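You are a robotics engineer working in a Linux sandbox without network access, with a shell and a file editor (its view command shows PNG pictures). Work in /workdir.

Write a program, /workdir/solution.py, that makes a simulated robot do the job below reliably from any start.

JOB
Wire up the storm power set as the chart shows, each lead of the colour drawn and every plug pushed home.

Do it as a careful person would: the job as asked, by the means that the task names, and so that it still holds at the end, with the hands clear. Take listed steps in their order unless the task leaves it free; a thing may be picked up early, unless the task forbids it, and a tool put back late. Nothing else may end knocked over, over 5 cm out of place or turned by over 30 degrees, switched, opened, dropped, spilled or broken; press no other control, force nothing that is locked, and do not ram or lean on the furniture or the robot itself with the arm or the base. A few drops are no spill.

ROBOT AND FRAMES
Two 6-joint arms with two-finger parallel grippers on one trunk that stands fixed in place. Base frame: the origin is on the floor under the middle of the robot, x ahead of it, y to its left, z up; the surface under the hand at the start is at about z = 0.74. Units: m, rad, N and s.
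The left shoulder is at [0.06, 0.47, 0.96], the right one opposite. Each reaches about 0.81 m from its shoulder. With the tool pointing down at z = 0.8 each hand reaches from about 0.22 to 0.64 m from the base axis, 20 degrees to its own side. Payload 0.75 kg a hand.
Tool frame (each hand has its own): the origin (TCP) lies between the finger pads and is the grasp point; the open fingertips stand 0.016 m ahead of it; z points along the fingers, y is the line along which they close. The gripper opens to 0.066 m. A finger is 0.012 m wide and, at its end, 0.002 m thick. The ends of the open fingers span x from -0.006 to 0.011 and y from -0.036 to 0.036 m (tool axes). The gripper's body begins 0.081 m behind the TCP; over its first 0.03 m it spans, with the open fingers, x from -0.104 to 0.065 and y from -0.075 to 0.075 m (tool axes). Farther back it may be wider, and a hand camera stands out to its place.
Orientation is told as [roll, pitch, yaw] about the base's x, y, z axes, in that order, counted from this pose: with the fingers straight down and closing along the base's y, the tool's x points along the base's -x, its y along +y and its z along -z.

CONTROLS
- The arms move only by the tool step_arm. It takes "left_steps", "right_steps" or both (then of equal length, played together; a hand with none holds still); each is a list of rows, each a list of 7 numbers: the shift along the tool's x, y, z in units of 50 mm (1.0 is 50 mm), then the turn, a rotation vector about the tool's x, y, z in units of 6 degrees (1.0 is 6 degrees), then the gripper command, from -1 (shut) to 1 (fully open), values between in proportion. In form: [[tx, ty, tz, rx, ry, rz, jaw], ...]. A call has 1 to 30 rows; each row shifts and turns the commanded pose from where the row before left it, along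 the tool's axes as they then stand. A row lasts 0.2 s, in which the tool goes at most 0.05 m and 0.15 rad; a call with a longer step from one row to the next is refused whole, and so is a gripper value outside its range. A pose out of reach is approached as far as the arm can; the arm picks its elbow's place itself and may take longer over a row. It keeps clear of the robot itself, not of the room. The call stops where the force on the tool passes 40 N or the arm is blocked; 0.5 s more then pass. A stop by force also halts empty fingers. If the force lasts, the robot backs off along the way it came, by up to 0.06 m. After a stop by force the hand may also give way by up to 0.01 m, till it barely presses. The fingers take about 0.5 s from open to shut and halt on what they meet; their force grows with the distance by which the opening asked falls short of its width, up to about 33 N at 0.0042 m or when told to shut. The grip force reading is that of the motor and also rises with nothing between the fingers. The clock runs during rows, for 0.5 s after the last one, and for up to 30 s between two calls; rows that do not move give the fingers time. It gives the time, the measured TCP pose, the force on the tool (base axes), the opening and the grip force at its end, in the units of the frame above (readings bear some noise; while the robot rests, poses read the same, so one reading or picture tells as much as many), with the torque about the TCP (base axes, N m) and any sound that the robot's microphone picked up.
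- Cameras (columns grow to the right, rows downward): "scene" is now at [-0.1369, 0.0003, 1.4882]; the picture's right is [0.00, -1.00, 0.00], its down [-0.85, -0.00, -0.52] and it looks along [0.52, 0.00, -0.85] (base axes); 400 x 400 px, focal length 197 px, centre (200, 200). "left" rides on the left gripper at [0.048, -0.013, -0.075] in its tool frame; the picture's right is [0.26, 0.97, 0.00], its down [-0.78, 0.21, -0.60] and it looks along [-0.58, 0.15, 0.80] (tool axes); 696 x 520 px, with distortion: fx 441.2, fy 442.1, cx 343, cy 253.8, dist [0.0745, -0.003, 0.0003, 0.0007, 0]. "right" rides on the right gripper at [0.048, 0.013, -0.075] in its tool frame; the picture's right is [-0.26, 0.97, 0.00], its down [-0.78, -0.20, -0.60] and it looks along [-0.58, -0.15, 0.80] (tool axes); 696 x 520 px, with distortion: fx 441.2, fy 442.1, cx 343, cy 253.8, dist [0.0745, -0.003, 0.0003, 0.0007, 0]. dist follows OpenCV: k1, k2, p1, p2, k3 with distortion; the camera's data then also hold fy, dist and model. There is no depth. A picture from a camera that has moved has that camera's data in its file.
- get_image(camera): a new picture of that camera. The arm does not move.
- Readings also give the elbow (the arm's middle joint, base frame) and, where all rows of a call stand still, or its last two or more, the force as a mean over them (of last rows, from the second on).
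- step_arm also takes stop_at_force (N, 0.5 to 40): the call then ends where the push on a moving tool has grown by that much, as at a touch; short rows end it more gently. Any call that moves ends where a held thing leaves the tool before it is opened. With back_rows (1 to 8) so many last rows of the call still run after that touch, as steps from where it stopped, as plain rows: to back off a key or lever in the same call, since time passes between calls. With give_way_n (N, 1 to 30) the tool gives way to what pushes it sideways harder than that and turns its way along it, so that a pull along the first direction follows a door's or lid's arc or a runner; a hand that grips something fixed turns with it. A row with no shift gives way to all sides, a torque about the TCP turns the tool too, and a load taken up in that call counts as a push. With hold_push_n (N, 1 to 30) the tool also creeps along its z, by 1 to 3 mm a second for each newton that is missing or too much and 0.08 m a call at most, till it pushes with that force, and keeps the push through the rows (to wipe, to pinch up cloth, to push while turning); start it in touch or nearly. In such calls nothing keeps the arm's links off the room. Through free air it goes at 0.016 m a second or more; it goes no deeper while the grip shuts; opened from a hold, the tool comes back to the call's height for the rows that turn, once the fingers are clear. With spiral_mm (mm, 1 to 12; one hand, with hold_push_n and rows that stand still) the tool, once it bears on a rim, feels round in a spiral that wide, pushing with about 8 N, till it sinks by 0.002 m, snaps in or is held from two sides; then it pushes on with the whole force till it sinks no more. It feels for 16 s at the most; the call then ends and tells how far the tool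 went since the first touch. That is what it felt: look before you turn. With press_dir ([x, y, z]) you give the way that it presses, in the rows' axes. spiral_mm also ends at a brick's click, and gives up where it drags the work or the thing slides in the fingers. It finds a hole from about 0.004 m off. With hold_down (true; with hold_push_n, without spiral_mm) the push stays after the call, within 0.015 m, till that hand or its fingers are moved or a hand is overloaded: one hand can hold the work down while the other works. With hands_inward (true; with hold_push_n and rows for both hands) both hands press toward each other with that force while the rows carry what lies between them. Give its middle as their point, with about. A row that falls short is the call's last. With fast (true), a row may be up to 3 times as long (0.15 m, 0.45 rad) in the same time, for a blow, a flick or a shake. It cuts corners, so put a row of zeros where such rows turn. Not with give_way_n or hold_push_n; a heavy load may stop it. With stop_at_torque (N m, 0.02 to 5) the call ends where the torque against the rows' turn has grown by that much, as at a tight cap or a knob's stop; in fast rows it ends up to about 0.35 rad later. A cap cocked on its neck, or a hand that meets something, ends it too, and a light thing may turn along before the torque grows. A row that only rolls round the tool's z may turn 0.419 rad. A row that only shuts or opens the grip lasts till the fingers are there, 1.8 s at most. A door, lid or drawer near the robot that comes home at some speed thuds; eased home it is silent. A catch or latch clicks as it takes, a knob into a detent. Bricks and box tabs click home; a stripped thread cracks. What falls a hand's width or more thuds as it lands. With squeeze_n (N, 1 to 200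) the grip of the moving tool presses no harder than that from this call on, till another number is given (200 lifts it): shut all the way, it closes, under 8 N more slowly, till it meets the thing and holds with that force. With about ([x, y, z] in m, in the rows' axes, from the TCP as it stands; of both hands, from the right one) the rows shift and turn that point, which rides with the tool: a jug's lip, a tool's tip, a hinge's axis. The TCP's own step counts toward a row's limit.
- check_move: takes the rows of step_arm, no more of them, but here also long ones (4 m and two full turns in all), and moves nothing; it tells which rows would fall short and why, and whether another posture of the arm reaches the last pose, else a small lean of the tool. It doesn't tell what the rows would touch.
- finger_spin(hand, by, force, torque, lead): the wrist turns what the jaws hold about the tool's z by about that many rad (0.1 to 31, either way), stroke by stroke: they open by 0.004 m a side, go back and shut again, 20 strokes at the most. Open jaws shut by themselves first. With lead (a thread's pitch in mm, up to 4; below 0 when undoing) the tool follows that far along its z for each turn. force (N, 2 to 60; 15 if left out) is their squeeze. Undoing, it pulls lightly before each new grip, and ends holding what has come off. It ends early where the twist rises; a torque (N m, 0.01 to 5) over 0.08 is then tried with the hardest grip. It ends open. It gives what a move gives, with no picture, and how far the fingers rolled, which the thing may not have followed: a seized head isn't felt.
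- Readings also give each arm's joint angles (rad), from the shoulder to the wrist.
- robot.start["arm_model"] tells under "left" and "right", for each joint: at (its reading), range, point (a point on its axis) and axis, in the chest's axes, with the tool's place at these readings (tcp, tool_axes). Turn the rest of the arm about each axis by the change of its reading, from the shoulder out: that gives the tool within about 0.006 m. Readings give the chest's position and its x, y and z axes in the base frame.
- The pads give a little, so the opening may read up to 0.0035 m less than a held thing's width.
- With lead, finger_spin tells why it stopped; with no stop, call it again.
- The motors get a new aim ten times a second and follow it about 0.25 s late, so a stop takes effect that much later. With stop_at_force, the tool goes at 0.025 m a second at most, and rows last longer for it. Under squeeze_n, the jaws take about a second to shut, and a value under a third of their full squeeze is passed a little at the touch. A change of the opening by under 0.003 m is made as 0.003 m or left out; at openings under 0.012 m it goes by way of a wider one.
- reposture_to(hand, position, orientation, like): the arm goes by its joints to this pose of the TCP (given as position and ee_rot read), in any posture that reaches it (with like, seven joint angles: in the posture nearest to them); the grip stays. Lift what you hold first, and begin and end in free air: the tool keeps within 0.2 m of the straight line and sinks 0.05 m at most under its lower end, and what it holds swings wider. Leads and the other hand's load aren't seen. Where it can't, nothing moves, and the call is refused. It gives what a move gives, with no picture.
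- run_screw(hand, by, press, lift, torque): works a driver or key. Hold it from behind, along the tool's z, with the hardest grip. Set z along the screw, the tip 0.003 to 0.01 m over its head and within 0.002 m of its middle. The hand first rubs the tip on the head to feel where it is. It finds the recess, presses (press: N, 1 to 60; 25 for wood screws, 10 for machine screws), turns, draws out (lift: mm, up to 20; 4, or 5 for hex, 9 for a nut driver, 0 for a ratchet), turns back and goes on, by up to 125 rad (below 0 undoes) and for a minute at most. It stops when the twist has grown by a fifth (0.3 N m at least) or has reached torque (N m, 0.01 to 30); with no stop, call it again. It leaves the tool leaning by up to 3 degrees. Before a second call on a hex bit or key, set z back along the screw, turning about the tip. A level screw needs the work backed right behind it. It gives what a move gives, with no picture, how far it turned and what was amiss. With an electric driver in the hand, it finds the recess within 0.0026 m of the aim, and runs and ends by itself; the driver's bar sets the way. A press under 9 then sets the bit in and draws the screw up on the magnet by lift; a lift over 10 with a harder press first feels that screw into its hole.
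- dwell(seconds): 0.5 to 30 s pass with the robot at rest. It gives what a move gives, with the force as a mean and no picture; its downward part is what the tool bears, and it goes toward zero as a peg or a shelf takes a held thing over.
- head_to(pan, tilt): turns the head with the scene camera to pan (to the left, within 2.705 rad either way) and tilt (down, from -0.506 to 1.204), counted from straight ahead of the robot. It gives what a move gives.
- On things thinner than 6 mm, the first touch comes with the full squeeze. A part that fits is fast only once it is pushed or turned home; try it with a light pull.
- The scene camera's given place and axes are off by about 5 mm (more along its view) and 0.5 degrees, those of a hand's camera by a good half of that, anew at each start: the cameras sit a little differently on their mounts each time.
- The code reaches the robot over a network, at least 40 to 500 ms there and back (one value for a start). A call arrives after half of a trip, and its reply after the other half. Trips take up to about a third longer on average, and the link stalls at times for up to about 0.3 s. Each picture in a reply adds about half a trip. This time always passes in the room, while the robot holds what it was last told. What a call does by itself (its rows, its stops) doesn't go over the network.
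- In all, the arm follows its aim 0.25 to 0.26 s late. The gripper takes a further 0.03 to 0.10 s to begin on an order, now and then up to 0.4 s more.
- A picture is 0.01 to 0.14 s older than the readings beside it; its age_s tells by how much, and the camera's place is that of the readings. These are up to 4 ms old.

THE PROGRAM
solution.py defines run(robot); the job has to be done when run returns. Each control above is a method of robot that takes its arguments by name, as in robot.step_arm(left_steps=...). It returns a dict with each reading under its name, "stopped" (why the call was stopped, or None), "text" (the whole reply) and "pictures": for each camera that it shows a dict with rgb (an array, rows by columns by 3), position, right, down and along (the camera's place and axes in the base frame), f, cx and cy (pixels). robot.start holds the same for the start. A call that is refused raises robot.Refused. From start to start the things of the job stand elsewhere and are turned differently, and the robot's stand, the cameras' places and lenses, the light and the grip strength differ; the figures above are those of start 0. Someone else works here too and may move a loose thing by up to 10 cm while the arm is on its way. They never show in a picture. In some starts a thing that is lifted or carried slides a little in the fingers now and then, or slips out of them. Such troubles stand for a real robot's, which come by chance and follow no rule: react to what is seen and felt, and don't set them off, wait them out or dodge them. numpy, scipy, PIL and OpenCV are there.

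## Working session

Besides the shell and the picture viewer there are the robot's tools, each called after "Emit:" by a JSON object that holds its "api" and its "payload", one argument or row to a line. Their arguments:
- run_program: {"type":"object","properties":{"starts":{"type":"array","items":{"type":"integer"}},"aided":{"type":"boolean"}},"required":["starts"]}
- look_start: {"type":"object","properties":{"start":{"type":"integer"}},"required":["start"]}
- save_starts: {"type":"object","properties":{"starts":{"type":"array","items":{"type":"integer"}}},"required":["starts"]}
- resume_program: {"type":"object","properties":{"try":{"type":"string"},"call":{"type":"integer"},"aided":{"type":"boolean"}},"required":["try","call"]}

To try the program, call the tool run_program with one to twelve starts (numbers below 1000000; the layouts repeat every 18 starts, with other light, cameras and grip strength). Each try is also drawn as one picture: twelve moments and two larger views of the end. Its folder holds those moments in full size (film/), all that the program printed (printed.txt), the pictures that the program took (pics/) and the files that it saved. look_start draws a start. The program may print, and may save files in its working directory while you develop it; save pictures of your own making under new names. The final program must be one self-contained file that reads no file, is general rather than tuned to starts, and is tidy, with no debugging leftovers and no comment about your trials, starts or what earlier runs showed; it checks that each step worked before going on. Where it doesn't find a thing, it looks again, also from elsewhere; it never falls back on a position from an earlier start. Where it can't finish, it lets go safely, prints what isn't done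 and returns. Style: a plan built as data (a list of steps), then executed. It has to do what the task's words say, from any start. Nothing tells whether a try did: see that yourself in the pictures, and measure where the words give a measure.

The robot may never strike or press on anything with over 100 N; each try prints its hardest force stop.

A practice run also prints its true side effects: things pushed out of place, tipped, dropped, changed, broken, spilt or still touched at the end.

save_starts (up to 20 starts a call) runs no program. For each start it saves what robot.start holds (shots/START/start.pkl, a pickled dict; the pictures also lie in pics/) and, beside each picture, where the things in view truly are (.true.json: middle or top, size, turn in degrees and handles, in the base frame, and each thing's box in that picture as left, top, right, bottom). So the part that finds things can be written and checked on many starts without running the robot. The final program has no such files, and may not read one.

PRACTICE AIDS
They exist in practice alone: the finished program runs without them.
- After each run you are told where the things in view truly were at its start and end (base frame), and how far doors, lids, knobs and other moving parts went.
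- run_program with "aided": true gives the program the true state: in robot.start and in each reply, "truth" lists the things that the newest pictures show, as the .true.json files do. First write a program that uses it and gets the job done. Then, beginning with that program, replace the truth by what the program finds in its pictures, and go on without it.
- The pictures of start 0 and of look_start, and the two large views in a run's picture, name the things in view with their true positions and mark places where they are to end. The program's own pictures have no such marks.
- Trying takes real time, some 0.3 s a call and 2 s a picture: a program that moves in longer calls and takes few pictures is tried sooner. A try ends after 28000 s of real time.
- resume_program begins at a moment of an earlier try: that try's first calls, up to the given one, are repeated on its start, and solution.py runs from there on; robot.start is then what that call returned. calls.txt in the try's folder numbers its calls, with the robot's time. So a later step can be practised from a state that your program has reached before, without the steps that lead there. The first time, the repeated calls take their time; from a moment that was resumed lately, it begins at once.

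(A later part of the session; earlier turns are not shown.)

Emit:
{"api": "run_program", "payload": {
  "starts": [0],
  "aided": true
}}

```text
start 0: the program ran to its end; ended at 24 s after 16 calls; force stops 0; side effects: none; picture: runs/002_start0/film.png
truly, at the start (base frame, m): red lead middle [0.294, 0.379, 0.742]; red plug middle [0.364, 0.257, 0.746], turned -160.0 degrees; red plug middle [0.319, 0.241, 0.746], turned -160.0 degrees; green lead middle [0.433, -0.106, 0.746]; green plug middle [0.434, 0.009, 0.746], turned -13.0 degrees; green plug middle [0.481, -0.002, 0.746], turned -13.0 degrees; black lead middle [0.476, 0.289, 0.742]; black plug middle [0.473, 0.145, 0.746], turned 159.0 degrees; black plug middle [0.428, 0.163, 0.746], turned 159.0 degrees; red lead middle [0.52, -0.404, 0.742]; red plug middle [0.479, -0.285, 0.746], turned 30.0 degrees; red plug middle [0.521, -0.26, 0.746], turned 30.0 degrees; white lead middle [0.4, -0.034, 0.742]; white plug middle [0.463, -0.133, 0.746], turned -159.0 degrees; white plug middle [0.418, -0.15, 0.746], turned -160.0 degrees; black lead middle [0.352, -0.366, 0.742]
truly, at the end (base frame, m): red lead middle [0.294, 0.379, 0.742]; red plug middle [0.364, 0.257, 0.746], turned -160.0 degrees; red plug middle [0.319, 0.241, 0.746], turned -160.0 degrees; green lead middle [0.433, -0.106, 0.746]; green plug middle [0.434, 0.009, 0.746], turned -13.0 degrees; green plug middle [0.481, -0.002, 0.746], turned -13.0 degrees; black lead middle [0.476, 0.289, 0.742]; black plug middle [0.473, 0.145, 0.746], turned 159.0 degrees; black plug middle [0.428, 0.163, 0.746], turned 159.0 degrees; red lead middle [0.52, -0.404, 0.742]; white lead middle [0.4, -0.034, 0.742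]; white plug middle [0.463, -0.133, 0.746], turned -159.0 degrees; white plug middle [0.418, -0.15, 0.746], turned -160.0 degrees; black lead middle [0.352, -0.366, 0.742]
short by 0.181 m and 0.0 rad; no clear posture reaches the last pose from here)', 'left hand would fall short': 'row 2 (row 2: joint 2 at its end (1 is at the shoulder); short by 0.181 m and 0.0 rad; no clear posture reaches the last pose from here)', 'truth': [{'name': 'red lead', 'centre': [0.294, 0.379, 0.742], 'corners': [[0.356, 0.281, 0.746], [0.277, 0.475, 0.742], [0.247, 0.461, 0.742], [0.311, 0.264, 0.746]], 'top_z': 0.746}, {'name': 'red plug', 'centre': [0.364, 0.257, 0.746], 'size': [0.013, 0.013, 0.054], 'yaw': -160.0, 'tilt': 90, 'foot_top_z': [0.74, 0.753]}, {'name': 'red plug', 'centre': [0.319, 0.241, 0.746], 'size': [0.013, 0.013, 0.054], 'yaw': -160.0, 'tilt': 90, 'foot_top_z': [0.74, 0.753]}, {'name': 'green lead', 'centre': [0.433, -0.106, 0.746], 'corners': [[0.476, -0.023, 0.746], [0.429, -0.012, 0.746], [0.395, -0.164, 0.742], [0.444, -0.176, 0.749]], 'top_z': 0.755}, {'name': 'green plug', 'centre': [0.434, 0.009, 0.746], 'size': [0.013, 0.013, 0.048], 'yaw': -13.0, 'tilt': 90, 'foot_top_z': [0.74, 0.753]}, {'name': 'green plug', 'centre': [0.481, -0.002, 0.746], 'size': [0.013, 0.013, 0.048], 'yaw': -13.0, 'tilt': 90, 'foot_top_z': [0.74, 0.753]}, {'name': 'black lead', 'centre': [0.476, 0.289, 0.742], 'corners': [[0.501, 0.384, 0.742], [0.47, 0.385, 0.742], [0.437, 0.186, 0.746], [0.482, 0.169, 0.746]], 'top_z': 0.746}, {'name': 'black plug', 'centre': [0.473, 0.145, 0.746], 'size': [0.013, 0.013, 0.054], 'yaw': 159.0, 'tilt': 90, 'foot_top_z': [0.74, 0.753]}, {'name': 'black plug', 'centre': [0.428, 0.163, 0.746], 'size': [0.013, 0.013, 0.054], 'yaw': 159.0, 'tilt': 90, 'foot_top_z':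 [0.74, 0.753]}, {'name': 'red lead', 'centre': [0.52, -0.404, 0.742], 'corners': [[0.535, -0.498, 0.742], [0.533, -0.282, 0.746], [0.492, -0.306, 0.746], [0.504, -0.501, 0.742]], 'top_z': 0.746}, {'name': 'white lead', 'centre': [0.4, -0.034, 0.742], 'corners': [[0.455, -0.113, 0.746], [0.389, 0.044, 0.742], [0.361, 0.036, 0.742], [0.41, -0.13, 0.746]], 'top_z': 0.746}, {'name': 'white plug', 'centre': [0.463, -0.133, 0.746], 'size': [0.013, 0.013, 0.048], 'yaw': -159.0, 'tilt': 90, 'foot_top_z': [0.74, 0.753]}, {'name': 'white plug', 'centre': [0.418, -0.15, 0.746], 'size': [0.016, 0.013, 0.047], 'yaw': -160.0, 'tilt': 90, 'foot_top_z': [0.74, 0.753]}, {'name': 'black lead', 'centre': [0.352, -0.366, 0.742], 'corners': [[0.384, -0.459, 0.742], [0.355, -0.25, 0.746], [0.308, -0.259, 0.746], [0.352, -0.463, 0.742]], 'top_z': 0.746}], 'pictures': {}}
```

```bash
cd /workdir; ls runs/002_start0 runs/002_start0/pics; cut -c1-900 runs/002_start0/printed.txt | grep -v "^\[{'name" | head -90; cut -c1-200 runs/002_start0/calls.txt
```

```text
runs/002_start0:
calls.txt
film
film.png
pics
printed.txt
solution.py

runs/002_start0/pics:
000_left.json
000_left.png
000_right.json
000_right.png
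000_scene.json
000_scene.png
004_scene.json
004_scene.png
010_right.json
010_right.png
012_right.json
012_right.png
016_right.json
016_right.png
017_left.json
017_left.png
018_scene.json
018_scene.png
/workdir/runs/002_start0 ['.link', 'solution.py', 'printed.txt', 'pics']
GO left [0.3  0.45 1.  ] [0, 0, 0] -> [0.2999, 0.4492, 0.9979] [-0.01, 0.009, 0.0] [4.9, -1.0, 2.0] 2.9 None 8370.8 []
--- a wall 8370.8 {'stopped': None, 'clock': 2.9, 'left_position': [0.2999, 0.4492, 0.9979], 'left_ee_rot': [-0.01, 0.009, 0.0], 'left_contact_force': [4.9, -1.0, 2.0], 'left_mean force': [5.4, -0.62, 1.75], 'left_wrist_torque': [0.06, 0.17, -0.02], 'left_grip_width': 0.066, 'left_finger_force': 0.1, 'left_joint angles': [0.077, -0.363, 0.0, 2.149, 0.01, 1.365, 0.073], 'left_elbow': [0.0101, 0.4741, 1.2619], 'right_position': [0.3339, -0.119, 0.9836], 'right_ee_rot': [-0.01, 0.005, 0.002], 'right_contact_force': [0.0, 1.1, 1.3], 'right_mean force': [0.91, 0.74, 0.51], 'right_wrist_torque': [-0.04, 0.09, -0.01], 'right_grip_width': 0.066, 'right_finger_force': 0.1, 'right_joint angles': [0.909, 0.319, 0.0, 1.396, -0.002, 1.438, 0.908], 'right_elbow': [0.1529, -0.3509, 1.2258], "left joints allow a turn about the tool's z of": [3.142, -2.967], 'chest position': [0.0002, -0.0, 0.96], 'chest
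clock: 2.9
left_position: [0.2999, 0.4492, 0.9979]
left_ee_rot: [-0.01, 0.009, 0.0]
left_contact_force: [4.9, -1.0, 2.0]
left_mean force: [5.4, -0.62, 1.75]
left_wrist_torque: [0.06, 0.17, -0.02]
left_grip_width: 0.066
left_finger_force: 0.1
left_joint angles: [0.077, -0.363, 0.0, 2.149, 0.01, 1.365, 0.073]
left_elbow: [0.0101, 0.4741, 1.2619]
right_position: [0.3339, -0.119, 0.9836]
right_ee_rot: [-0.01, 0.005, 0.002]
right_contact_force: [0.0, 1.1, 1.3]
right_mean force: [0.91, 0.74, 0.51]
right_wrist_torque: [-0.04, 0.09, -0.01]
right_grip_width: 0.066
right_finger_force: 0.1
right_joint angles: [0.909, 0.319, 0.0, 1.396, -0.002, 1.438, 0.908]
right_elbow: [0.1529, -0.3509, 1.2258]
left joints allow a turn about the tool's z of: [3.142, -2.967]
chest position: [0.0002, -0.0, 0.96]
chest axes: [[1.0, 0.0, 0.0], [0.0, 1.0, 0.0], [0.0, 0.0, 1.0]]
head pan, tilt: [0.003, 1.023]
GO right [ 0.3  -0.45  1.  ] [0, 0, 0] -> [0.3022, -0.4485, 0.9992] [0.011, 0.002, 0.0] [4.9, 1.5, 0.0] 6.3 None 8377.1 []
--- img wall 8379.1 {'stopped': None, 'taken': ''} ['scene']
taken
[0.299, 0.4496, 0.9974] [-0.01, 0.01, 0.0] 7.6
[0.2989, 0.4496, 0.9973] [-0.01, 0.01, 0.0] 8.6
[0.2988, 0.4496, 0.9972] [-0.01, 0.01, 0.0] 9.7
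GO right [ 0.4  -0.05  1.  ] [0, -0.7, 0] -> [0.398, -0.052, 1.0023] [0.004, -0.693, -0.005] [-3.1, -7.0, -2.1] 13.5 None 8390.4 []
GO right [0.4  0.   0.85] [0, -0.5, 0] -> [0.3982, -0.0, 0.8549] [0.0, -0.499, -0.002] [-4.1, -7.5, 0.5] 16.0 None 8397.7 []
GO right [ 0.3  -0.15  0.9 ] [0, -0.3, 1.3] -> [0.3002, -0.1474, 0.8961] [0.005, -0.295, 1.304] [2.5, 4.3, -1.4] 19.4 None 8405.7 []
GO left [0.33 0.15 0.85] [0, 0, 0] -> [0.3289, 0.1531, 0.853] [0.0, -0.001, 0.002] [-4.1, 5.3, 1.4] 22.9 None 8412.6 []
{'stopped': None, 'text': 'left hand would fall short: row 2 (row 2: joint 2 at its end (1 is at the shoulder); short by 0.181 m and 0.0 rad; no clear posture reaches the last pose from here)', 'left hand would fall short': 'row 2 (row 2: joint 2 at its end (1 is at the shoulder); short by 0.181 m and 0.0 rad; no clear posture reaches the last pose from here)', 'truth': [{'name': 'red lead', 'centre': [0.294, 0.379, 0.742], 'corners': [[0.356, 0.281, 0.746], [0.277, 0.475, 0.742], [0.247, 0.461, 0.742], [0.311, 0.264, 0.746]], 'top_z': 0.746}, {'name': 'red plug', 'centre': [0.364, 0.257, 0.746], 'size': [0.013, 0.013, 0.054], 'yaw': -160.0, 'tilt': 90, 'foot_top_z': [0.74, 0.753]}, {'name': 'red plug', 'centre': [0.319, 0.241, 0.746], 'size': [0.013, 0.013, 0.054], 'yaw': -160.0, 'tilt': 90, 'foot_top_z': [0.74, 0.753]}, {'name': 'green lead', 'centre': [0.433, -0.106, 0.746], 'corners'
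1 2.9 s step_arm
2 6.3 s step_arm
3 6.5 s get_image
4 7.6 s step_arm
5 8.6 s step_arm
6 9.7 s step_arm
7 13.5 s step_arm
8 13.6 s get_image
9 16.0 s step_arm
10 16.1 s get_image
11 19.4 s step_arm
12 22.9 s step_arm
13 23.0 s get_image
14 23.3 s get_image
15 23.5 s get_image
16 23.7 s check_move
```

View /workdir/runs/002_start0/film.png

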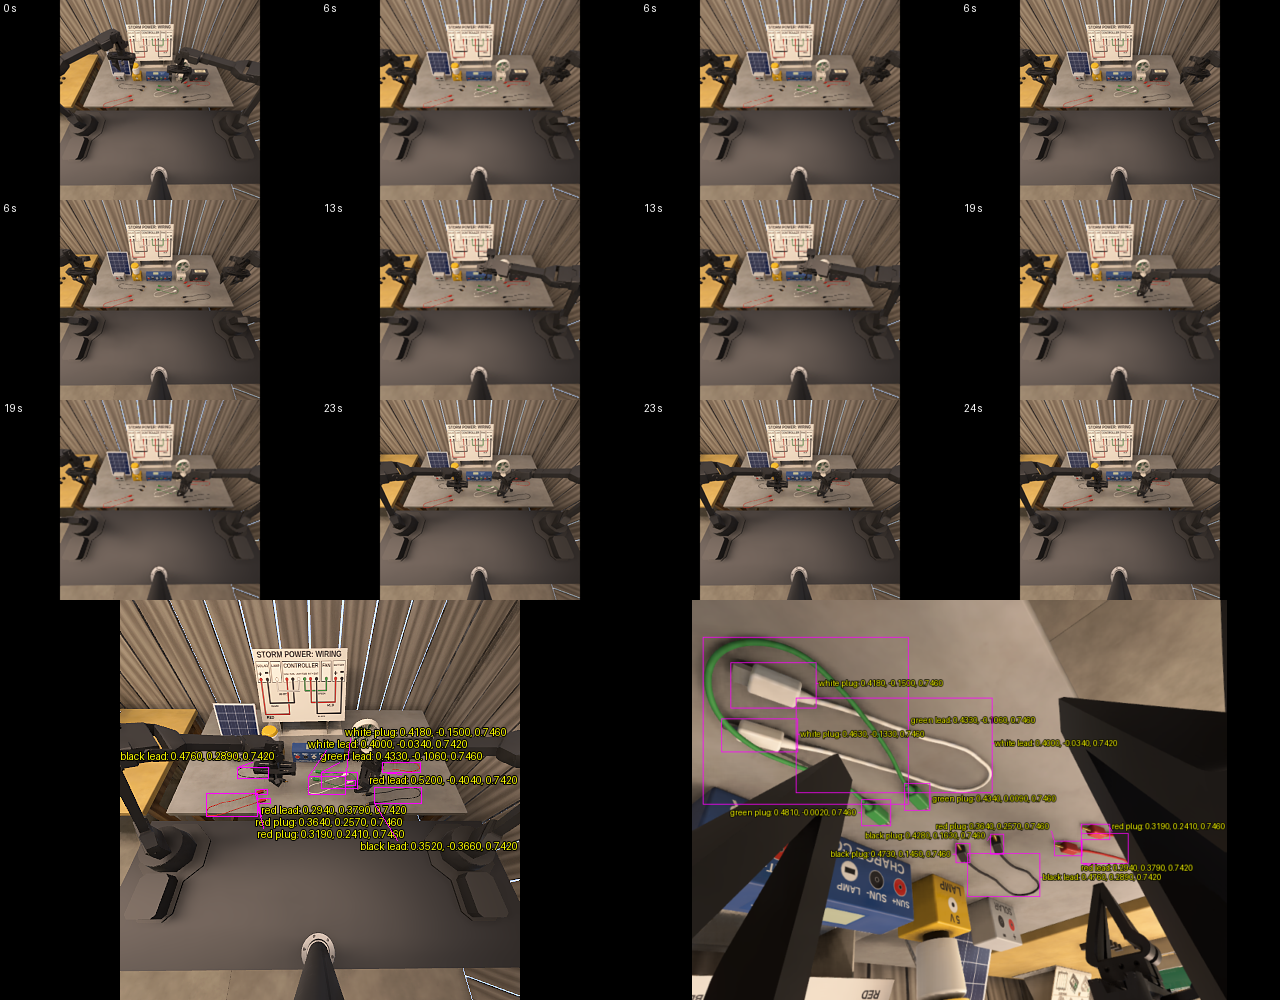

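```bash
cd /workdir; python3 -c "
import cv2, numpy as np
d='runs/002_start0/pics/'
ims=[cv2.imread(d+n+'.png')[::-1,::-1] for n in ['010_right','012_right','016_right','017_left']]
cv2.imwrite('v/a.png',np.vstack([np.hstack(ims[:2]),np.hstack(ims[2:])]))
a=cv2.imread(d+'004_scene.png')[30:230,60:340]; b=cv2.imread(d+'018_scene.png')[30:230,60:340]
cv2.imwrite('v/b.png',cv2.resize(np.vstack([a,b]),None,fx=3,fy=3,interpolation=cv2.INTER_CUBIC))
"; ls runs/002_start0/film
```

```text
00_0s.png
01_6s.png
02_6s.png
03_6s.png
04_6s.png
05_13s.png
06_13s.png
07_19s.png
08_19s.png
09_23s.png
10_23s.png
11_24s.png
```

View /workdir/v/a.png

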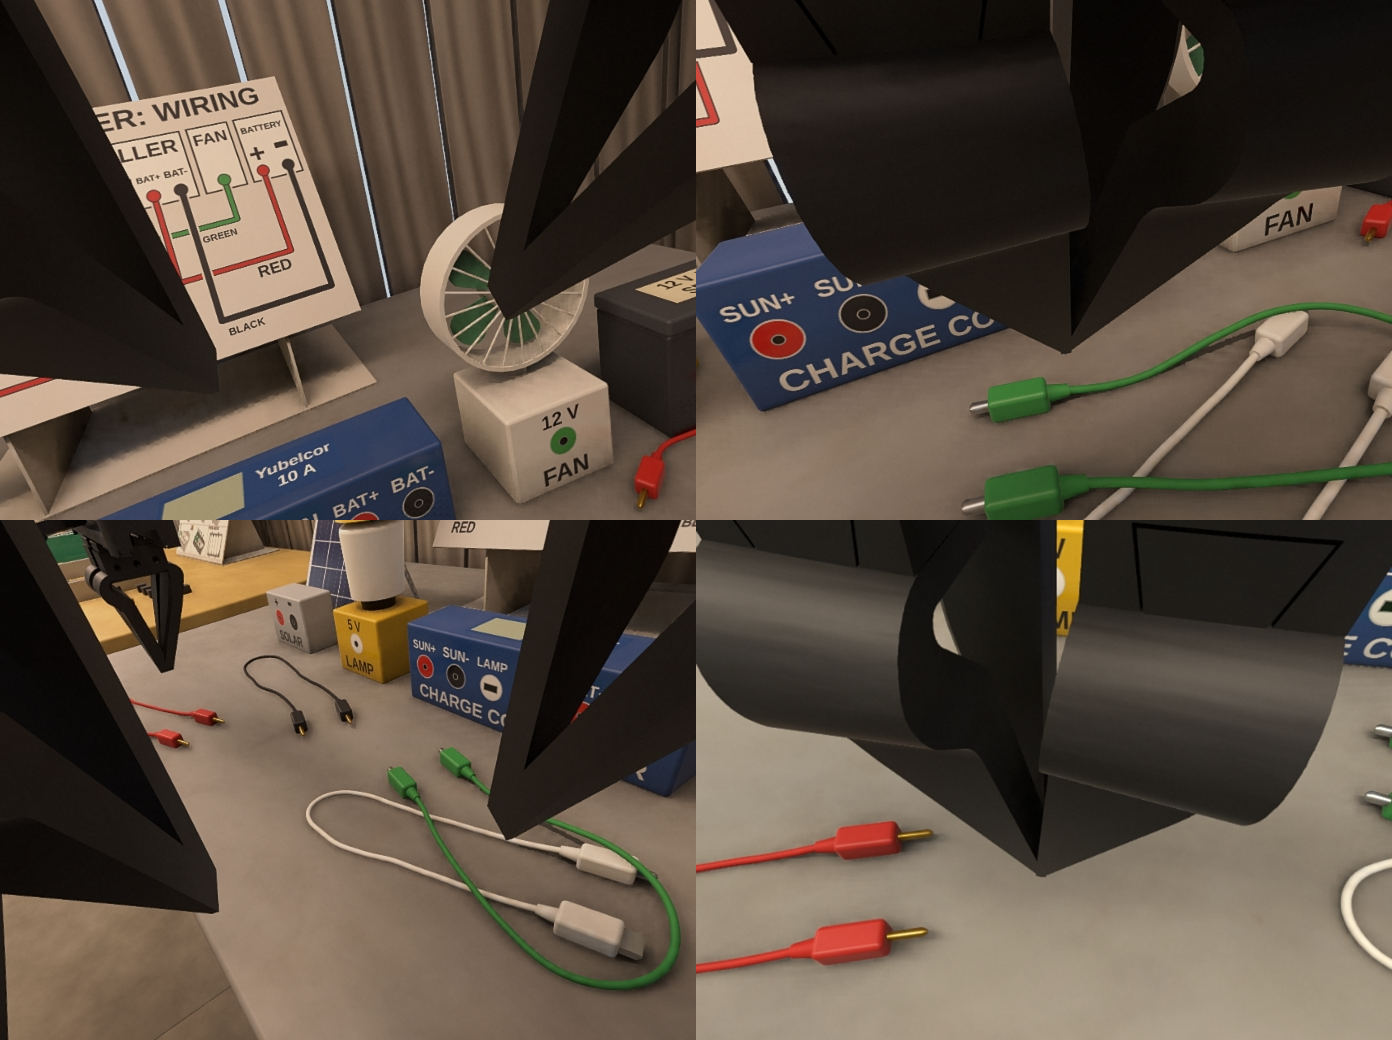

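View /workdir/v/b.png

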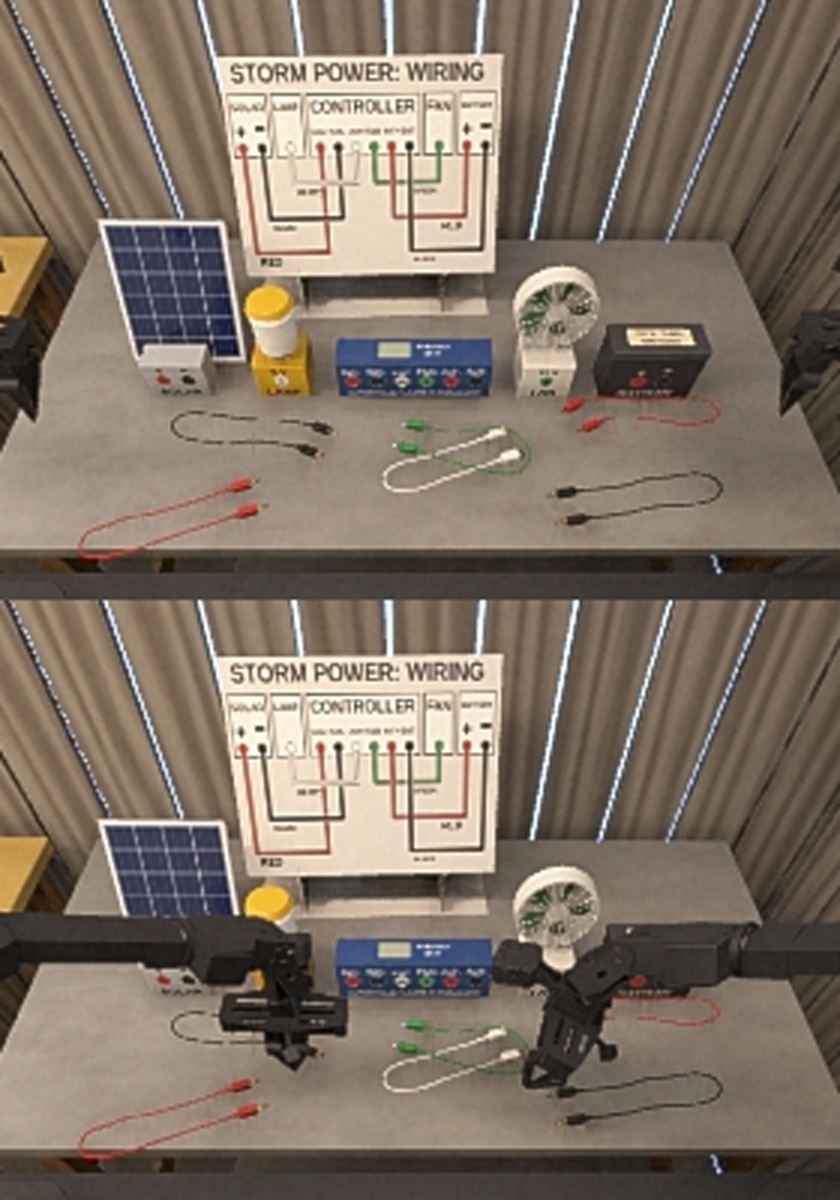

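```bash
cd /workdir; mkdir -p dev; cat > dev/hdr.py <<'EOF'
import numpy as np, time, os, pickle
from scipy.spatial.transform import Rotation as Rot
R0=np.diag([-1.,1,-1])
def rot(rpy): return Rot.from_euler('xyz',rpy).as_matrix()@R0
def rows_to(p,R,p1,R1,jaw,step=0.045,ang=0.14,hold=1):
    rv=Rot.from_matrix(R.T@R1).as_rotvec()
    n=int(max(1,np.ceil(np.linalg.norm(p1-p)/step),np.ceil(np.linalg.norm(rv)/ang)))
    rows=[]
    for i in range(n):
        Ri=R@Rot.from_rotvec(rv*i/n).as_matrix()
        rows.append([float(x) for x in list(Ri.T@(p1-p)/n/0.05)+list(rv/n/np.radians(6))+[jaw]])
    return rows+[[0,0,0,0,0,0,jaw]]*hold
class X:
    def __init__(s,robot):
        s.robot=robot; r=robot.start; s.r=r; s.log=[]
        s.st={h:(np.array(r[h+'_position']),rot(r[h+'_ee_rot'])) for h in('left','right')}
        s.jaw={'left':1,'right':1}
    def go(s,left=None,right=None,**kw):
        R={}
        mv={k:kw.pop(k) for k in ('step','ang','hold') if k in kw}
        for h,a in (('left',left),('right',right)):
            if a is None: continue
            p=np.array(a[0],float);Q=rot(a[1]) if np.ndim(a[1])==1 else a[1]
            if len(a)>2: s.jaw[h]=a[2]
            R[h]=rows_to(*s.st[h],p,Q,s.jaw[h],**mv); s.st[h]=(p,Q)
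        n=max(map(len,R.values()))
        for h in R: R[h]+= [[0,0,0,0,0,0,s.jaw[h]]]*(n-len(R[h]))
        for i in range(0,n,30):
            r=s.robot.step_arm(**{h+'_steps':R[h][i:i+30] for h in R},**kw)
        s.r=r
        for h in R:
            print('GO',h,s.st[h][0].round(4),'->',r[h+'_position'],r[h+'_ee_rot'],'F',r[h+'_contact_force'],'w',r[h+'_grip_width'],'t',r['clock'],r['stopped'],{k:v for k,v in r.items() if 'sound' in k or 'heard' in k})
        return r
    def pic(s,c,tag=''):
        r=s.robot.get_image(camera=c)
        s.log.append(dict(cam=c,tag=tag,pic=r['pictures'][c],truth=r.get('truth'),read={k:v for k,v in s.r.items() if k not in('pictures','text')}))
        return r
    def save(s): pickle.dump(s.log,open('log.pkl','wb'))
EOF
cat dev/hdr.py > solution.py; cat >> solution.py <<'EOF'
def run(robot):
    x=X(robot); print('wall',time.time())
    x.go(left=([0.30,0.45,1.0],[0,0,0]),right=([0.30,-0.45,1.0],[0,0,0]))
    x.pic('scene')
    for z,px,pt in ((0.95,0.36,-0.2),(0.85,0.42,-0.3),(0.82,0.47,-0.5)):
        x.go(left=([px,0.33,z],[0,pt,-0.1]),right=([px,-0.36,z],[0,pt,0.1])); x.pic('left');x.pic('right')
        x.go(left=([px,0.19,z],[0,pt,-0.1]),right=([px,-0.21,z],[0,pt,0.1])); x.pic('left');x.pic('right')
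        x.go(left=([px,0.30,z],[0,pt,-0.1]),right=([px,-0.06,z],[0,pt,0.1])); x.pic('right')
        x.go(left=([px,0.04,z],[0,pt,-0.1]),right=([px,-0.30,z],[0,pt,0.1])); x.pic('left')
    # look at the other gripper
    x.go(left=([0.33,0.2,0.95],[0,0,0],-0.6),right=([0.33,-0.2,0.95],[0,0,0]))
    x.go(left=([0.33,0.12,0.97],[0,0,0],-0.6),right=([0.36,-0.13,1.03],[0,-1.0,1.45]))
    x.pic('right','grip');x.pic('left','grip')
    x.go(left=([0.33,0.12,0.97],[0,0,-1.57],-0.6))
    x.pic('right','grip')
    x.go(left=([0.33,0.12,0.97],[0,0,1.57],-0.6))
    x.pic('right','grip')
    x.save(); print('wall',time.time())
EOF
```

```text
(no output)
```

Emit:
{"api": "run_program", "payload": {
  "starts": [0,6,13],
  "aided": true
}}

```text
start 0: the program ran to its end; ended at 44 s after 40 calls; force stops 0; side effects: none; picture: runs/003_start0/film.png
truly, at the start (base frame, m): red lead middle [0.294, 0.379, 0.742]; red plug middle [0.364, 0.257, 0.746], turned -160.0 degrees; red plug middle [0.319, 0.241, 0.746], turned -160.0 degrees; green lead middle [0.433, -0.106, 0.746]; green plug middle [0.434, 0.009, 0.746], turned -13.0 degrees; green plug middle [0.481, -0.002, 0.746], turned -13.0 degrees; black lead middle [0.476, 0.289, 0.742]; black plug middle [0.473, 0.145, 0.746], turned 159.0 degrees; black plug middle [0.428, 0.163, 0.746], turned 159.0 degrees; red lead middle [0.52, -0.404, 0.742]; red plug middle [0.479, -0.285, 0.746], turned 30.0 degrees; red plug middle [0.521, -0.26, 0.746], turned 30.0 degrees; white lead middle [0.4, -0.034, 0.742]; white plug middle [0.463, -0.133, 0.746], turned -159.0 degrees; white plug middle [0.418, -0.15, 0.746], turned -160.0 degrees; black lead middle [0.352, -0.366, 0.742]
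truly, at the end (base frame, m): red lead middle [0.294, 0.379, 0.742]; red plug middle [0.364, 0.257, 0.746], turned -160.0 degrees; red plug middle [0.319, 0.241, 0.746], turned -160.0 degrees; green lead middle [0.433, -0.106, 0.746]; green plug middle [0.434, 0.009, 0.746], turned -13.0 degrees; green plug middle [0.481, -0.002, 0.746], turned -13.0 degrees; black lead middle [0.476, 0.289, 0.742]; black plug middle [0.473, 0.145, 0.746], turned 159.0 degrees; black plug middle [0.428, 0.163, 0.746], turned 159.0 degrees; red lead middle [0.52, -0.404, 0.742]; white lead middle [0.4, -0.034, 0.742]; white plug middle [0.418, -0.15, 0.746], turned -160.0 degrees; black lead middle [0.352, -0.366, 0.742]
4, -0.304, 0.096] F [0.7, 0.3, 1.5] w 0.066 t 13.4 None {}
GO left [0.42 0.19 0.85] -> [0.4197, 0.1903, 0.8532] [-0.004, -0.304, -0.094] F [-4.8, 4.3, 0.8] w 0.066 t 15.7 None {}
GO right [ 0.42 -0.21  0.85] -> [0.4191, -0.2118, 0.8533] [0.007, -0.298, 0.096] F [-3.9, -4.3, 0.6] w 0.066 t 15.7 None {}
GO left [0.42 0.3  0.85] -> [0.4173, 0.2985, 0.8406] [0.005, -0.281, -0.098] F [5.2, -3.8, -2.4] w 0.066 t 17.8 None {}
GO right [ 0.42 -0.06  0.85] -> [0.4212, -0.0615, 0.8513] [0.002, -0.302, 0.1] F [-4.3, -7.2, -0.3] w 0.066 t 17.8 None {}
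GO left [0.42 0.04 0.85] -> [0.421, 0.0436, 0.8514] [0.002, -0.305, -0.097] F [-4.5, 6.9, 0.4] w 0.066 t 20.0 None {}
GO right [ 0.42 -0.3   0.85] -> [0.4205, -0.2973, 0.8445] [0.0, -0.283, 0.1] F [5.4, 4.2, -0.7] w 0.066 t 20.0 None {}
GO left [0.47 0.33 0.82] -> [0.4681, 0.3276, 0.8108] [-0.004, -0.478, -0.094] F [4.5, -3.9, -3.9] w 0.066 t 22.5 None {}
GO right [ 0.47 -0.36  0.82] -> [0.4739, -0.356, 0.8269] [0.012, -0.508, 0.101] F [1.4, 1.0, 2.0] w 0.066 t 22.5 None {}
GO left [0.47 0.19 0.82] -> [0.4691, 0.1931, 0.8243] [-0.007, -0.504, -0.099] F [-5.0, 4.2, 0.9] w 0.066 t 24.6 None {}
GO right [ 0.47 -0.21  0.82] -> [0.4702, -0.212, 0.8237] [0.007, -0.499, 0.096] F [-4.6, -3.8, 1.4] w 0.066 t 24.6 None {}
GO left [0.47 0.3  0.82] -> [0.4664, 0.2989, 0.8118] [0.002, -0.48, -0.101] F [4.7, -2.5, -4.0] w 0.066 t 26.7 None {}
GO right [ 0.47 -0.06  0.82] -> [0.4671, -0.0617, 0.823] [-0.002, -0.5, 0.102] F [-3.8, -6.5, -0.5] w 0.066 t 26.7 None {}
GO left [0.47 0.04 0.82] -> [0.4714, 0.0416, 0.8236] [-0.004, -0.504, -0.096] F [-4.7, 7.1, 0.7] w 0.066 t 29.0 None {}
GO right [ 0.47 -0.3   0.82] -> [0.4676, -0.2998, 0.8132] [-0.002, -0.482, 0.099] F [4.6, 3.4, -3.0] w 0.066 t 29.0 None {}
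GO left [0.33 0.2  0.95] -> [0.3323, 0.1971, 0.942] [0.008, 0.007, 0.0] F [5.1, -5.4, -0.5] w 0.0134 t 31.3 None {}
GO right [ 0.33 -0.2   0.95] -> [0.3319, -0.2027, 0.9409] [-0.016, 0.014, 0.003] F [-0.1, -0.6, -2.8] w 0.066 t 31.3 None {}
GO left [0.33 0.12 0.97] -> [0.3291, 0.1235, 0.9734] [-0.005, -0.004, 0.0] F [-4.4, 4.5, -1.2] w 0.0134 t 34.7 None {}
GO right [ 0.36 -0.13  1.03] -> [0.3571, -0.1305, 1.0323] [-0.005, -0.998, 1.452] F [-4.4, -1.5, -1.0] w 0.066 t 34.7 None {}
GO left [0.33 0.12 0.97] -> [0.3285, 0.1219, 0.9718] [0.004, 0.0, -1.569] F [-2.5, 2.1, 0.6] w 0.0134 t 38.4 None {}
GO left [0.33 0.12 0.97] -> [0.3291, 0.1211, 0.9716] [-0.005, 0.002, 1.566] F [-1.1, -0.4, 1.1] w 0.0134 t 44.1 None {}
wall 1798368694.900949

start 6: the program ran to its end; ended at 45 s after 40 calls; force stops 0; side effects: none; picture: runs/003_start6/film.png
truly, at the start (base frame, m): red lead middle [0.252, 0.21, 0.743]; red plug middle [0.294, 0.075, 0.747], turned -174.0 degrees; red plug middle [0.244, 0.072, 0.746], turned -172.0 degrees; green lead middle [0.303, -0.244, 0.758]; green plug middle [0.372, -0.155, 0.746], turned -3.0 degrees; black lead middle [0.306, 0.139, 0.742]; black plug middle [0.395, 0.03, 0.746], turned -150.0 degrees; black plug middle [0.353, 0.007, 0.746], turned -151.0 degrees; red lead middle [0.437, -0.495, 0.742]; red plug middle [0.408, -0.355, 0.746], turned 33.0 degrees; white lead middle [0.438, -0.145, 0.742]; black lead middle [0.267, -0.452, 0.742]; black plug middle [0.265, -0.312, 0.746], turned -9.0 degrees; wiring chart middle [0.771, -0.17, 0.918], turned -87.0 degrees
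truly, at the end (base frame, m): red lead middle [0.252, 0.21, 0.743]; red plug middle [0.294, 0.075, 0.747], turned -174.0 degrees; red plug middle [0.244, 0.072, 0.746], turned -172.0 degrees; green lead middle [0.303, -0.244, 0.758]; black lead middle [0.306, 0.139, 0.742]; black plug middle [0.395, 0.03, 0.746], turned -150.0 degrees; black plug middle [0.353, 0.007, 0.746], turned -151.0 degrees; red lead middle [0.437, -0.495, 0.742]; white lead middle [0.438, -0.145, 0.742]; black lead middle [0.267, -0.452, 0.742]; black plug middle [0.265, -0.312, 0.746], turned -9.0 degrees; wiring chart middle [0.771, -0.17, 0.918], turned -87.0 degrees
.0659 t 13.8 None {}
GO left [0.42 0.19 0.85] -> [0.4185, 0.1912, 0.8529] [-0.018, -0.303, -0.094] F [-3.8, 3.7, 0.0] w 0.0659 t 15.9 None {}
GO right [ 0.42 -0.21  0.85] -> [0.4209, -0.2126, 0.8518] [-0.005, -0.306, 0.101] F [-4.4, -4.3, 0.9] w 0.0659 t 15.9 None {}
GO left [0.42 0.3  0.85] -> [0.4174, 0.2989, 0.8434] [-0.009, -0.283, -0.098] F [4.2, -2.1, -1.7] w 0.0659 t 18.1 None {}
GO right [ 0.42 -0.06  0.85] -> [0.4221, -0.0632, 0.8516] [-0.012, -0.307, 0.106] F [-4.8, -6.9, -0.7] w 0.0659 t 18.1 None {}
GO left [0.42 0.04 0.85] -> [0.4191, 0.0418, 0.8537] [-0.007, -0.305, -0.101] F [-4.0, 8.3, 0.5] w 0.0659 t 20.4 None {}
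GO right [ 0.42 -0.3   0.85] -> [0.4215, -0.2982, 0.8432] [-0.014, -0.285, 0.105] F [6.0, 3.9, -2.7] w 0.0659 t 20.4 None {}
GO left [0.47 0.33 0.82] -> [0.4674, 0.3288, 0.8127] [-0.014, -0.48, -0.091] F [5.2, -2.1, -2.8] w 0.0659 t 22.8 None {}
GO right [ 0.47 -0.36  0.82] -> [0.4745, -0.3575, 0.8275] [0.0, -0.513, 0.103] F [0.5, 0.7, 1.9] w 0.0659 t 22.8 None {}
GO left [0.47 0.19 0.82] -> [0.4681, 0.1908, 0.824] [-0.017, -0.503, -0.094] F [-4.2, 4.8, 1.1] w 0.0659 t 25.0 None {}
GO right [ 0.47 -0.21  0.82] -> [0.4705, -0.2143, 0.8228] [-0.005, -0.505, 0.107] F [-4.2, -4.5, 1.1] w 0.0659 t 25.0 None {}
GO left [0.47 0.3  0.82] -> [0.4668, 0.2975, 0.8118] [-0.009, -0.482, -0.096] F [6.1, -2.9, -3.1] w 0.0659 t 27.1 None {}
GO right [ 0.47 -0.06  0.82] -> [0.4715, -0.064, 0.8219] [-0.011, -0.504, 0.105] F [-5.1, -6.7, 1.2] w 0.0659 t 27.1 None {}
GO left [0.47 0.04 0.82] -> [0.4692, 0.0429, 0.8254] [-0.009, -0.503, -0.093] F [-5.9, 7.1, 0.4] w 0.0659 t 29.4 None {}
GO right [ 0.47 -0.3   0.82] -> [0.4709, -0.3005, 0.8132] [-0.014, -0.482, 0.108] F [5.2, 3.5, -2.9] w 0.0659 t 29.4 None {}
GO left [0.33 0.2  0.95] -> [0.3298, 0.1975, 0.9449] [0.004, 0.003, -0.001] F [4.8, -4.4, -0.8] w 0.0128 t 31.7 None {}
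GO right [ 0.33 -0.2   0.95] -> [0.3308, -0.2016, 0.9406] [-0.027, 0.012, 0.002] F [-0.2, -0.6, -4.0] w 0.0659 t 31.7 None {}
GO left [0.33 0.12 0.97] -> [0.3289, 0.1221, 0.9727] [-0.009, -0.005, -0.002] F [-3.6, 5.6, -1.6] w 0.0128 t 35.1 None {}
GO right [ 0.36 -0.13  1.03] -> [0.3581, -0.1315, 1.0311] [-0.023, -0.993, 1.471] F [-4.4, -2.0, 0.2] w 0.0659 t 35.1 None {}
GO left [0.33 0.12 0.97] -> [0.3287, 0.1216, 0.9728] [0.004, -0.008, -1.56] F [-1.1, 0.2, -0.3] w 0.0128 t 38.9 None {}
GO left [0.33 0.12 0.97] -> [0.3291, 0.1213, 0.973] [-0.005, 0.007, 1.562] F [-0.8, 1.7, 0.2] w 0.0128 t 44.6 None {}
wall 1798368693.5580702

start 13: the program ran to its end; ended at 40 s after 40 calls; force stops 0; side effects: none; picture: runs/003_start13/film.png
truly, at the start (base frame, m): red lead middle [0.244, 0.24, 0.742]; green lead middle [0.301, -0.234, 0.742]; black lead middle [0.469, 0.162, 0.742]; black plug middle [0.463, 0.019, 0.746], turned 144.0 degrees; black plug middle [0.424, 0.048, 0.746], turned 144.0 degrees; red lead middle [0.4, -0.469, 0.742]; red plug middle [0.376, -0.331, 0.746], turned 0.0 degrees; red plug middle [0.424, -0.331, 0.746], turned 0.0 degrees; white lead middle [0.444, -0.108, 0.742]; white plug middle [0.465, -0.224, 0.746], turned 178.0 degrees; white plug middle [0.417, -0.222, 0.746], turned 178.0 degrees; black lead middle [0.311, -0.49, 0.742]; black plug middle [0.289, -0.352, 0.746], turned -1.0 degrees; black plug middle [0.337, -0.352, 0.746], turned -1.0 degrees; wiring chart middle [0.763, -0.202, 0.918], turned -103.0 degrees
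truly, at the end (base frame, m): red lead middle [0.244, 0.24, 0.742]; green lead middle [0.301, -0.234, 0.742]; black lead middle [0.469, 0.162, 0.742]; black plug middle [0.463, 0.019, 0.746], turned 144.0 degrees; black plug middle [0.424, 0.048, 0.746], turned 144.0 degrees; red lead middle [0.4, -0.469, 0.742]; white lead middle [0.444, -0.108, 0.742]; black lead middle [0.311, -0.49, 0.742]; wiring chart middle [0.763, -0.202, 0.918], turned -103.0 degrees
101] F [1.0, 0.2, 3.1] w 0.066 t 12.1 None {}
GO left [0.42 0.19 0.85] -> [0.4184, 0.1905, 0.8525] [-0.01, -0.304, -0.096] F [-4.1, 4.9, 0.3] w 0.066 t 13.9 None {}
GO right [ 0.42 -0.21  0.85] -> [0.419, -0.2125, 0.8552] [0.002, -0.302, 0.1] F [-5.4, -4.8, 0.8] w 0.066 t 13.9 None {}
GO left [0.42 0.3  0.85] -> [0.4184, 0.2975, 0.8428] [-0.002, -0.283, -0.101] F [6.2, -4.1, -2.0] w 0.066 t 15.7 None {}
GO right [ 0.42 -0.06  0.85] -> [0.4235, -0.064, 0.8527] [-0.004, -0.304, 0.103] F [-5.0, -7.7, 1.4] w 0.066 t 15.7 None {}
GO left [0.42 0.04 0.85] -> [0.4206, 0.0422, 0.8527] [-0.004, -0.306, -0.103] F [-4.8, 8.2, 0.0] w 0.066 t 17.9 None {}
GO right [ 0.42 -0.3   0.85] -> [0.4191, -0.2991, 0.8441] [-0.007, -0.281, 0.107] F [5.6, 4.1, -1.7] w 0.066 t 17.9 None {}
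GO left [0.47 0.33 0.82] -> [0.4682, 0.327, 0.811] [-0.007, -0.476, -0.093] F [4.8, -2.8, -2.8] w 0.066 t 20.1 None {}
GO right [ 0.47 -0.36  0.82] -> [0.4747, -0.3577, 0.8259] [0.012, -0.513, 0.093] F [0.4, 0.8, 2.2] w 0.066 t 20.1 None {}
GO left [0.47 0.19 0.82] -> [0.469, 0.1903, 0.8231] [-0.009, -0.501, -0.096] F [-3.9, 4.9, 0.3] w 0.066 t 21.9 None {}
GO right [ 0.47 -0.21  0.82] -> [0.4715, -0.2112, 0.8228] [0.005, -0.505, 0.098] F [-4.6, -3.5, 1.4] w 0.066 t 21.9 None {}
GO left [0.47 0.3  0.82] -> [0.4677, 0.2981, 0.8097] [-0.002, -0.477, -0.098] F [4.8, -3.0, -3.5] w 0.066 t 23.7 None {}
GO right [ 0.47 -0.06  0.82] -> [0.4705, -0.0613, 0.8232] [-0.002, -0.505, 0.103] F [-5.1, -6.5, 1.7] w 0.066 t 23.7 None {}
GO left [0.47 0.04 0.82] -> [0.4706, 0.0407, 0.8221] [-0.007, -0.503, -0.094] F [-5.6, 8.2, 1.1] w 0.066 t 25.8 None {}
GO right [ 0.47 -0.3   0.82] -> [0.47, -0.3003, 0.8119] [-0.005, -0.48, 0.103] F [5.1, 3.6, -3.4] w 0.066 t 25.8 None {}
GO left [0.33 0.2  0.95] -> [0.3304, 0.1977, 0.9414] [0.005, 0.002, -0.003] F [4.3, -4.7, -1.8] w 0.0129 t 27.9 None {}
GO right [ 0.33 -0.2   0.95] -> [0.3307, -0.2057, 0.9401] [-0.021, 0.014, -0.002] F [0.5, -0.7, -4.1] w 0.066 t 27.9 None {}
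GO left [0.33 0.12 0.97] -> [0.3295, 0.1215, 0.9734] [-0.008, -0.011, -0.004] F [-3.8, 5.1, -2.2] w 0.0129 t 31.3 None {}
GO right [ 0.36 -0.13  1.03] -> [0.3575, -0.131, 1.0324] [-0.014, -1.002, 1.464] F [-4.0, -1.3, -0.7] w 0.066 t 31.3 None {}
GO left [0.33 0.12 0.97] -> [0.3286, 0.122, 0.9729] [0.003, -0.005, -1.569] F [-5.6, 5.5, -2.0] w 0.0129 t 34.7 None {}
GO left [0.33 0.12 0.97] -> [0.3293, 0.1206, 0.973] [-0.007, 0.007, 1.566] F [-0.8, 1.8, 0.5] w 0.0129 t 40.2 None {}
wall 1798368695.0614011
```

```bash
cd /workdir; grep wall runs/003_*/printed.txt; python3 -c "
import cv2, numpy as np, pickle
L=pickle.load(open('runs/003_start0/log.pkl','rb'))
ims=[l['pic']['rgb'][::-1,::-1,::-1] for l in L if l['tag']=='grip']
ims=[(255*(i/255.)**0.6).astype('uint8') for i in ims]
cv2.imwrite('v/a.png',np.vstack([np.hstack(ims[:2]),np.hstack(ims[2:])]))
"
```

```text
runs/003_start0/printed.txt:wall 1798368584.0894265
runs/003_start0/printed.txt:wall 1798368694.900949
runs/003_start13/printed.txt:wall 1798368587.1020176
runs/003_start13/printed.txt:wall 1798368695.0614011
runs/003_start6/printed.txt:wall 1798368584.805718
runs/003_start6/printed.txt:wall 1798368693.5580702
```

View /workdir/v/a.png

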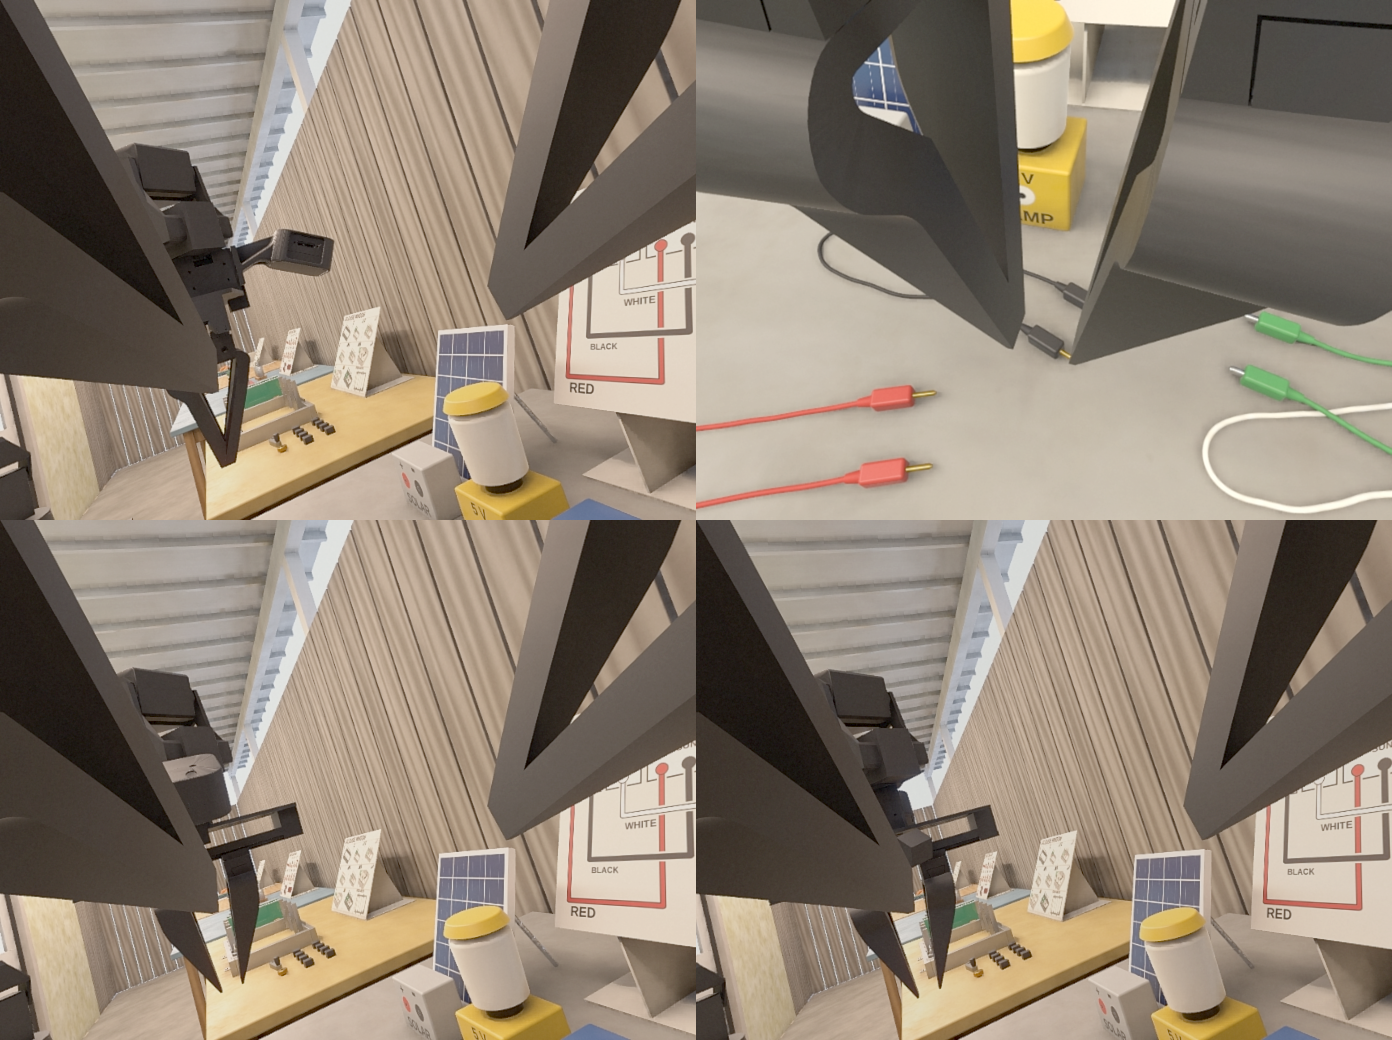

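```bash
cd /workdir; python3 -c "
import cv2, numpy as np, pickle
L=pickle.load(open('runs/003_start0/log.pkl','rb'))
ims=[l['pic']['rgb'][::-1,::-1,::-1] for l in L]
print([(i,l['cam']) for i,l in enumerate(L)])
cv2.imwrite('v/a.png',np.vstack([np.hstack([ims[7],ims[9]]),np.hstack([ims[12],ims[11]]),np.hstack([ims[10],ims[8]])]))
"
```

```text
[(0, 'scene'), (1, 'left'), (2, 'right'), (3, 'left'), (4, 'right'), (5, 'right'), (6, 'left'), (7, 'left'), (8, 'right'), (9, 'left'), (10, 'right'), (11, 'right'), (12, 'left'), (13, 'left'), (14, 'right'), (15, 'left'), (16, 'right'), (17, 'right'), (18, 'left'), (19, 'right'), (20, 'left'), (21, 'right'), (22, 'right')]
```

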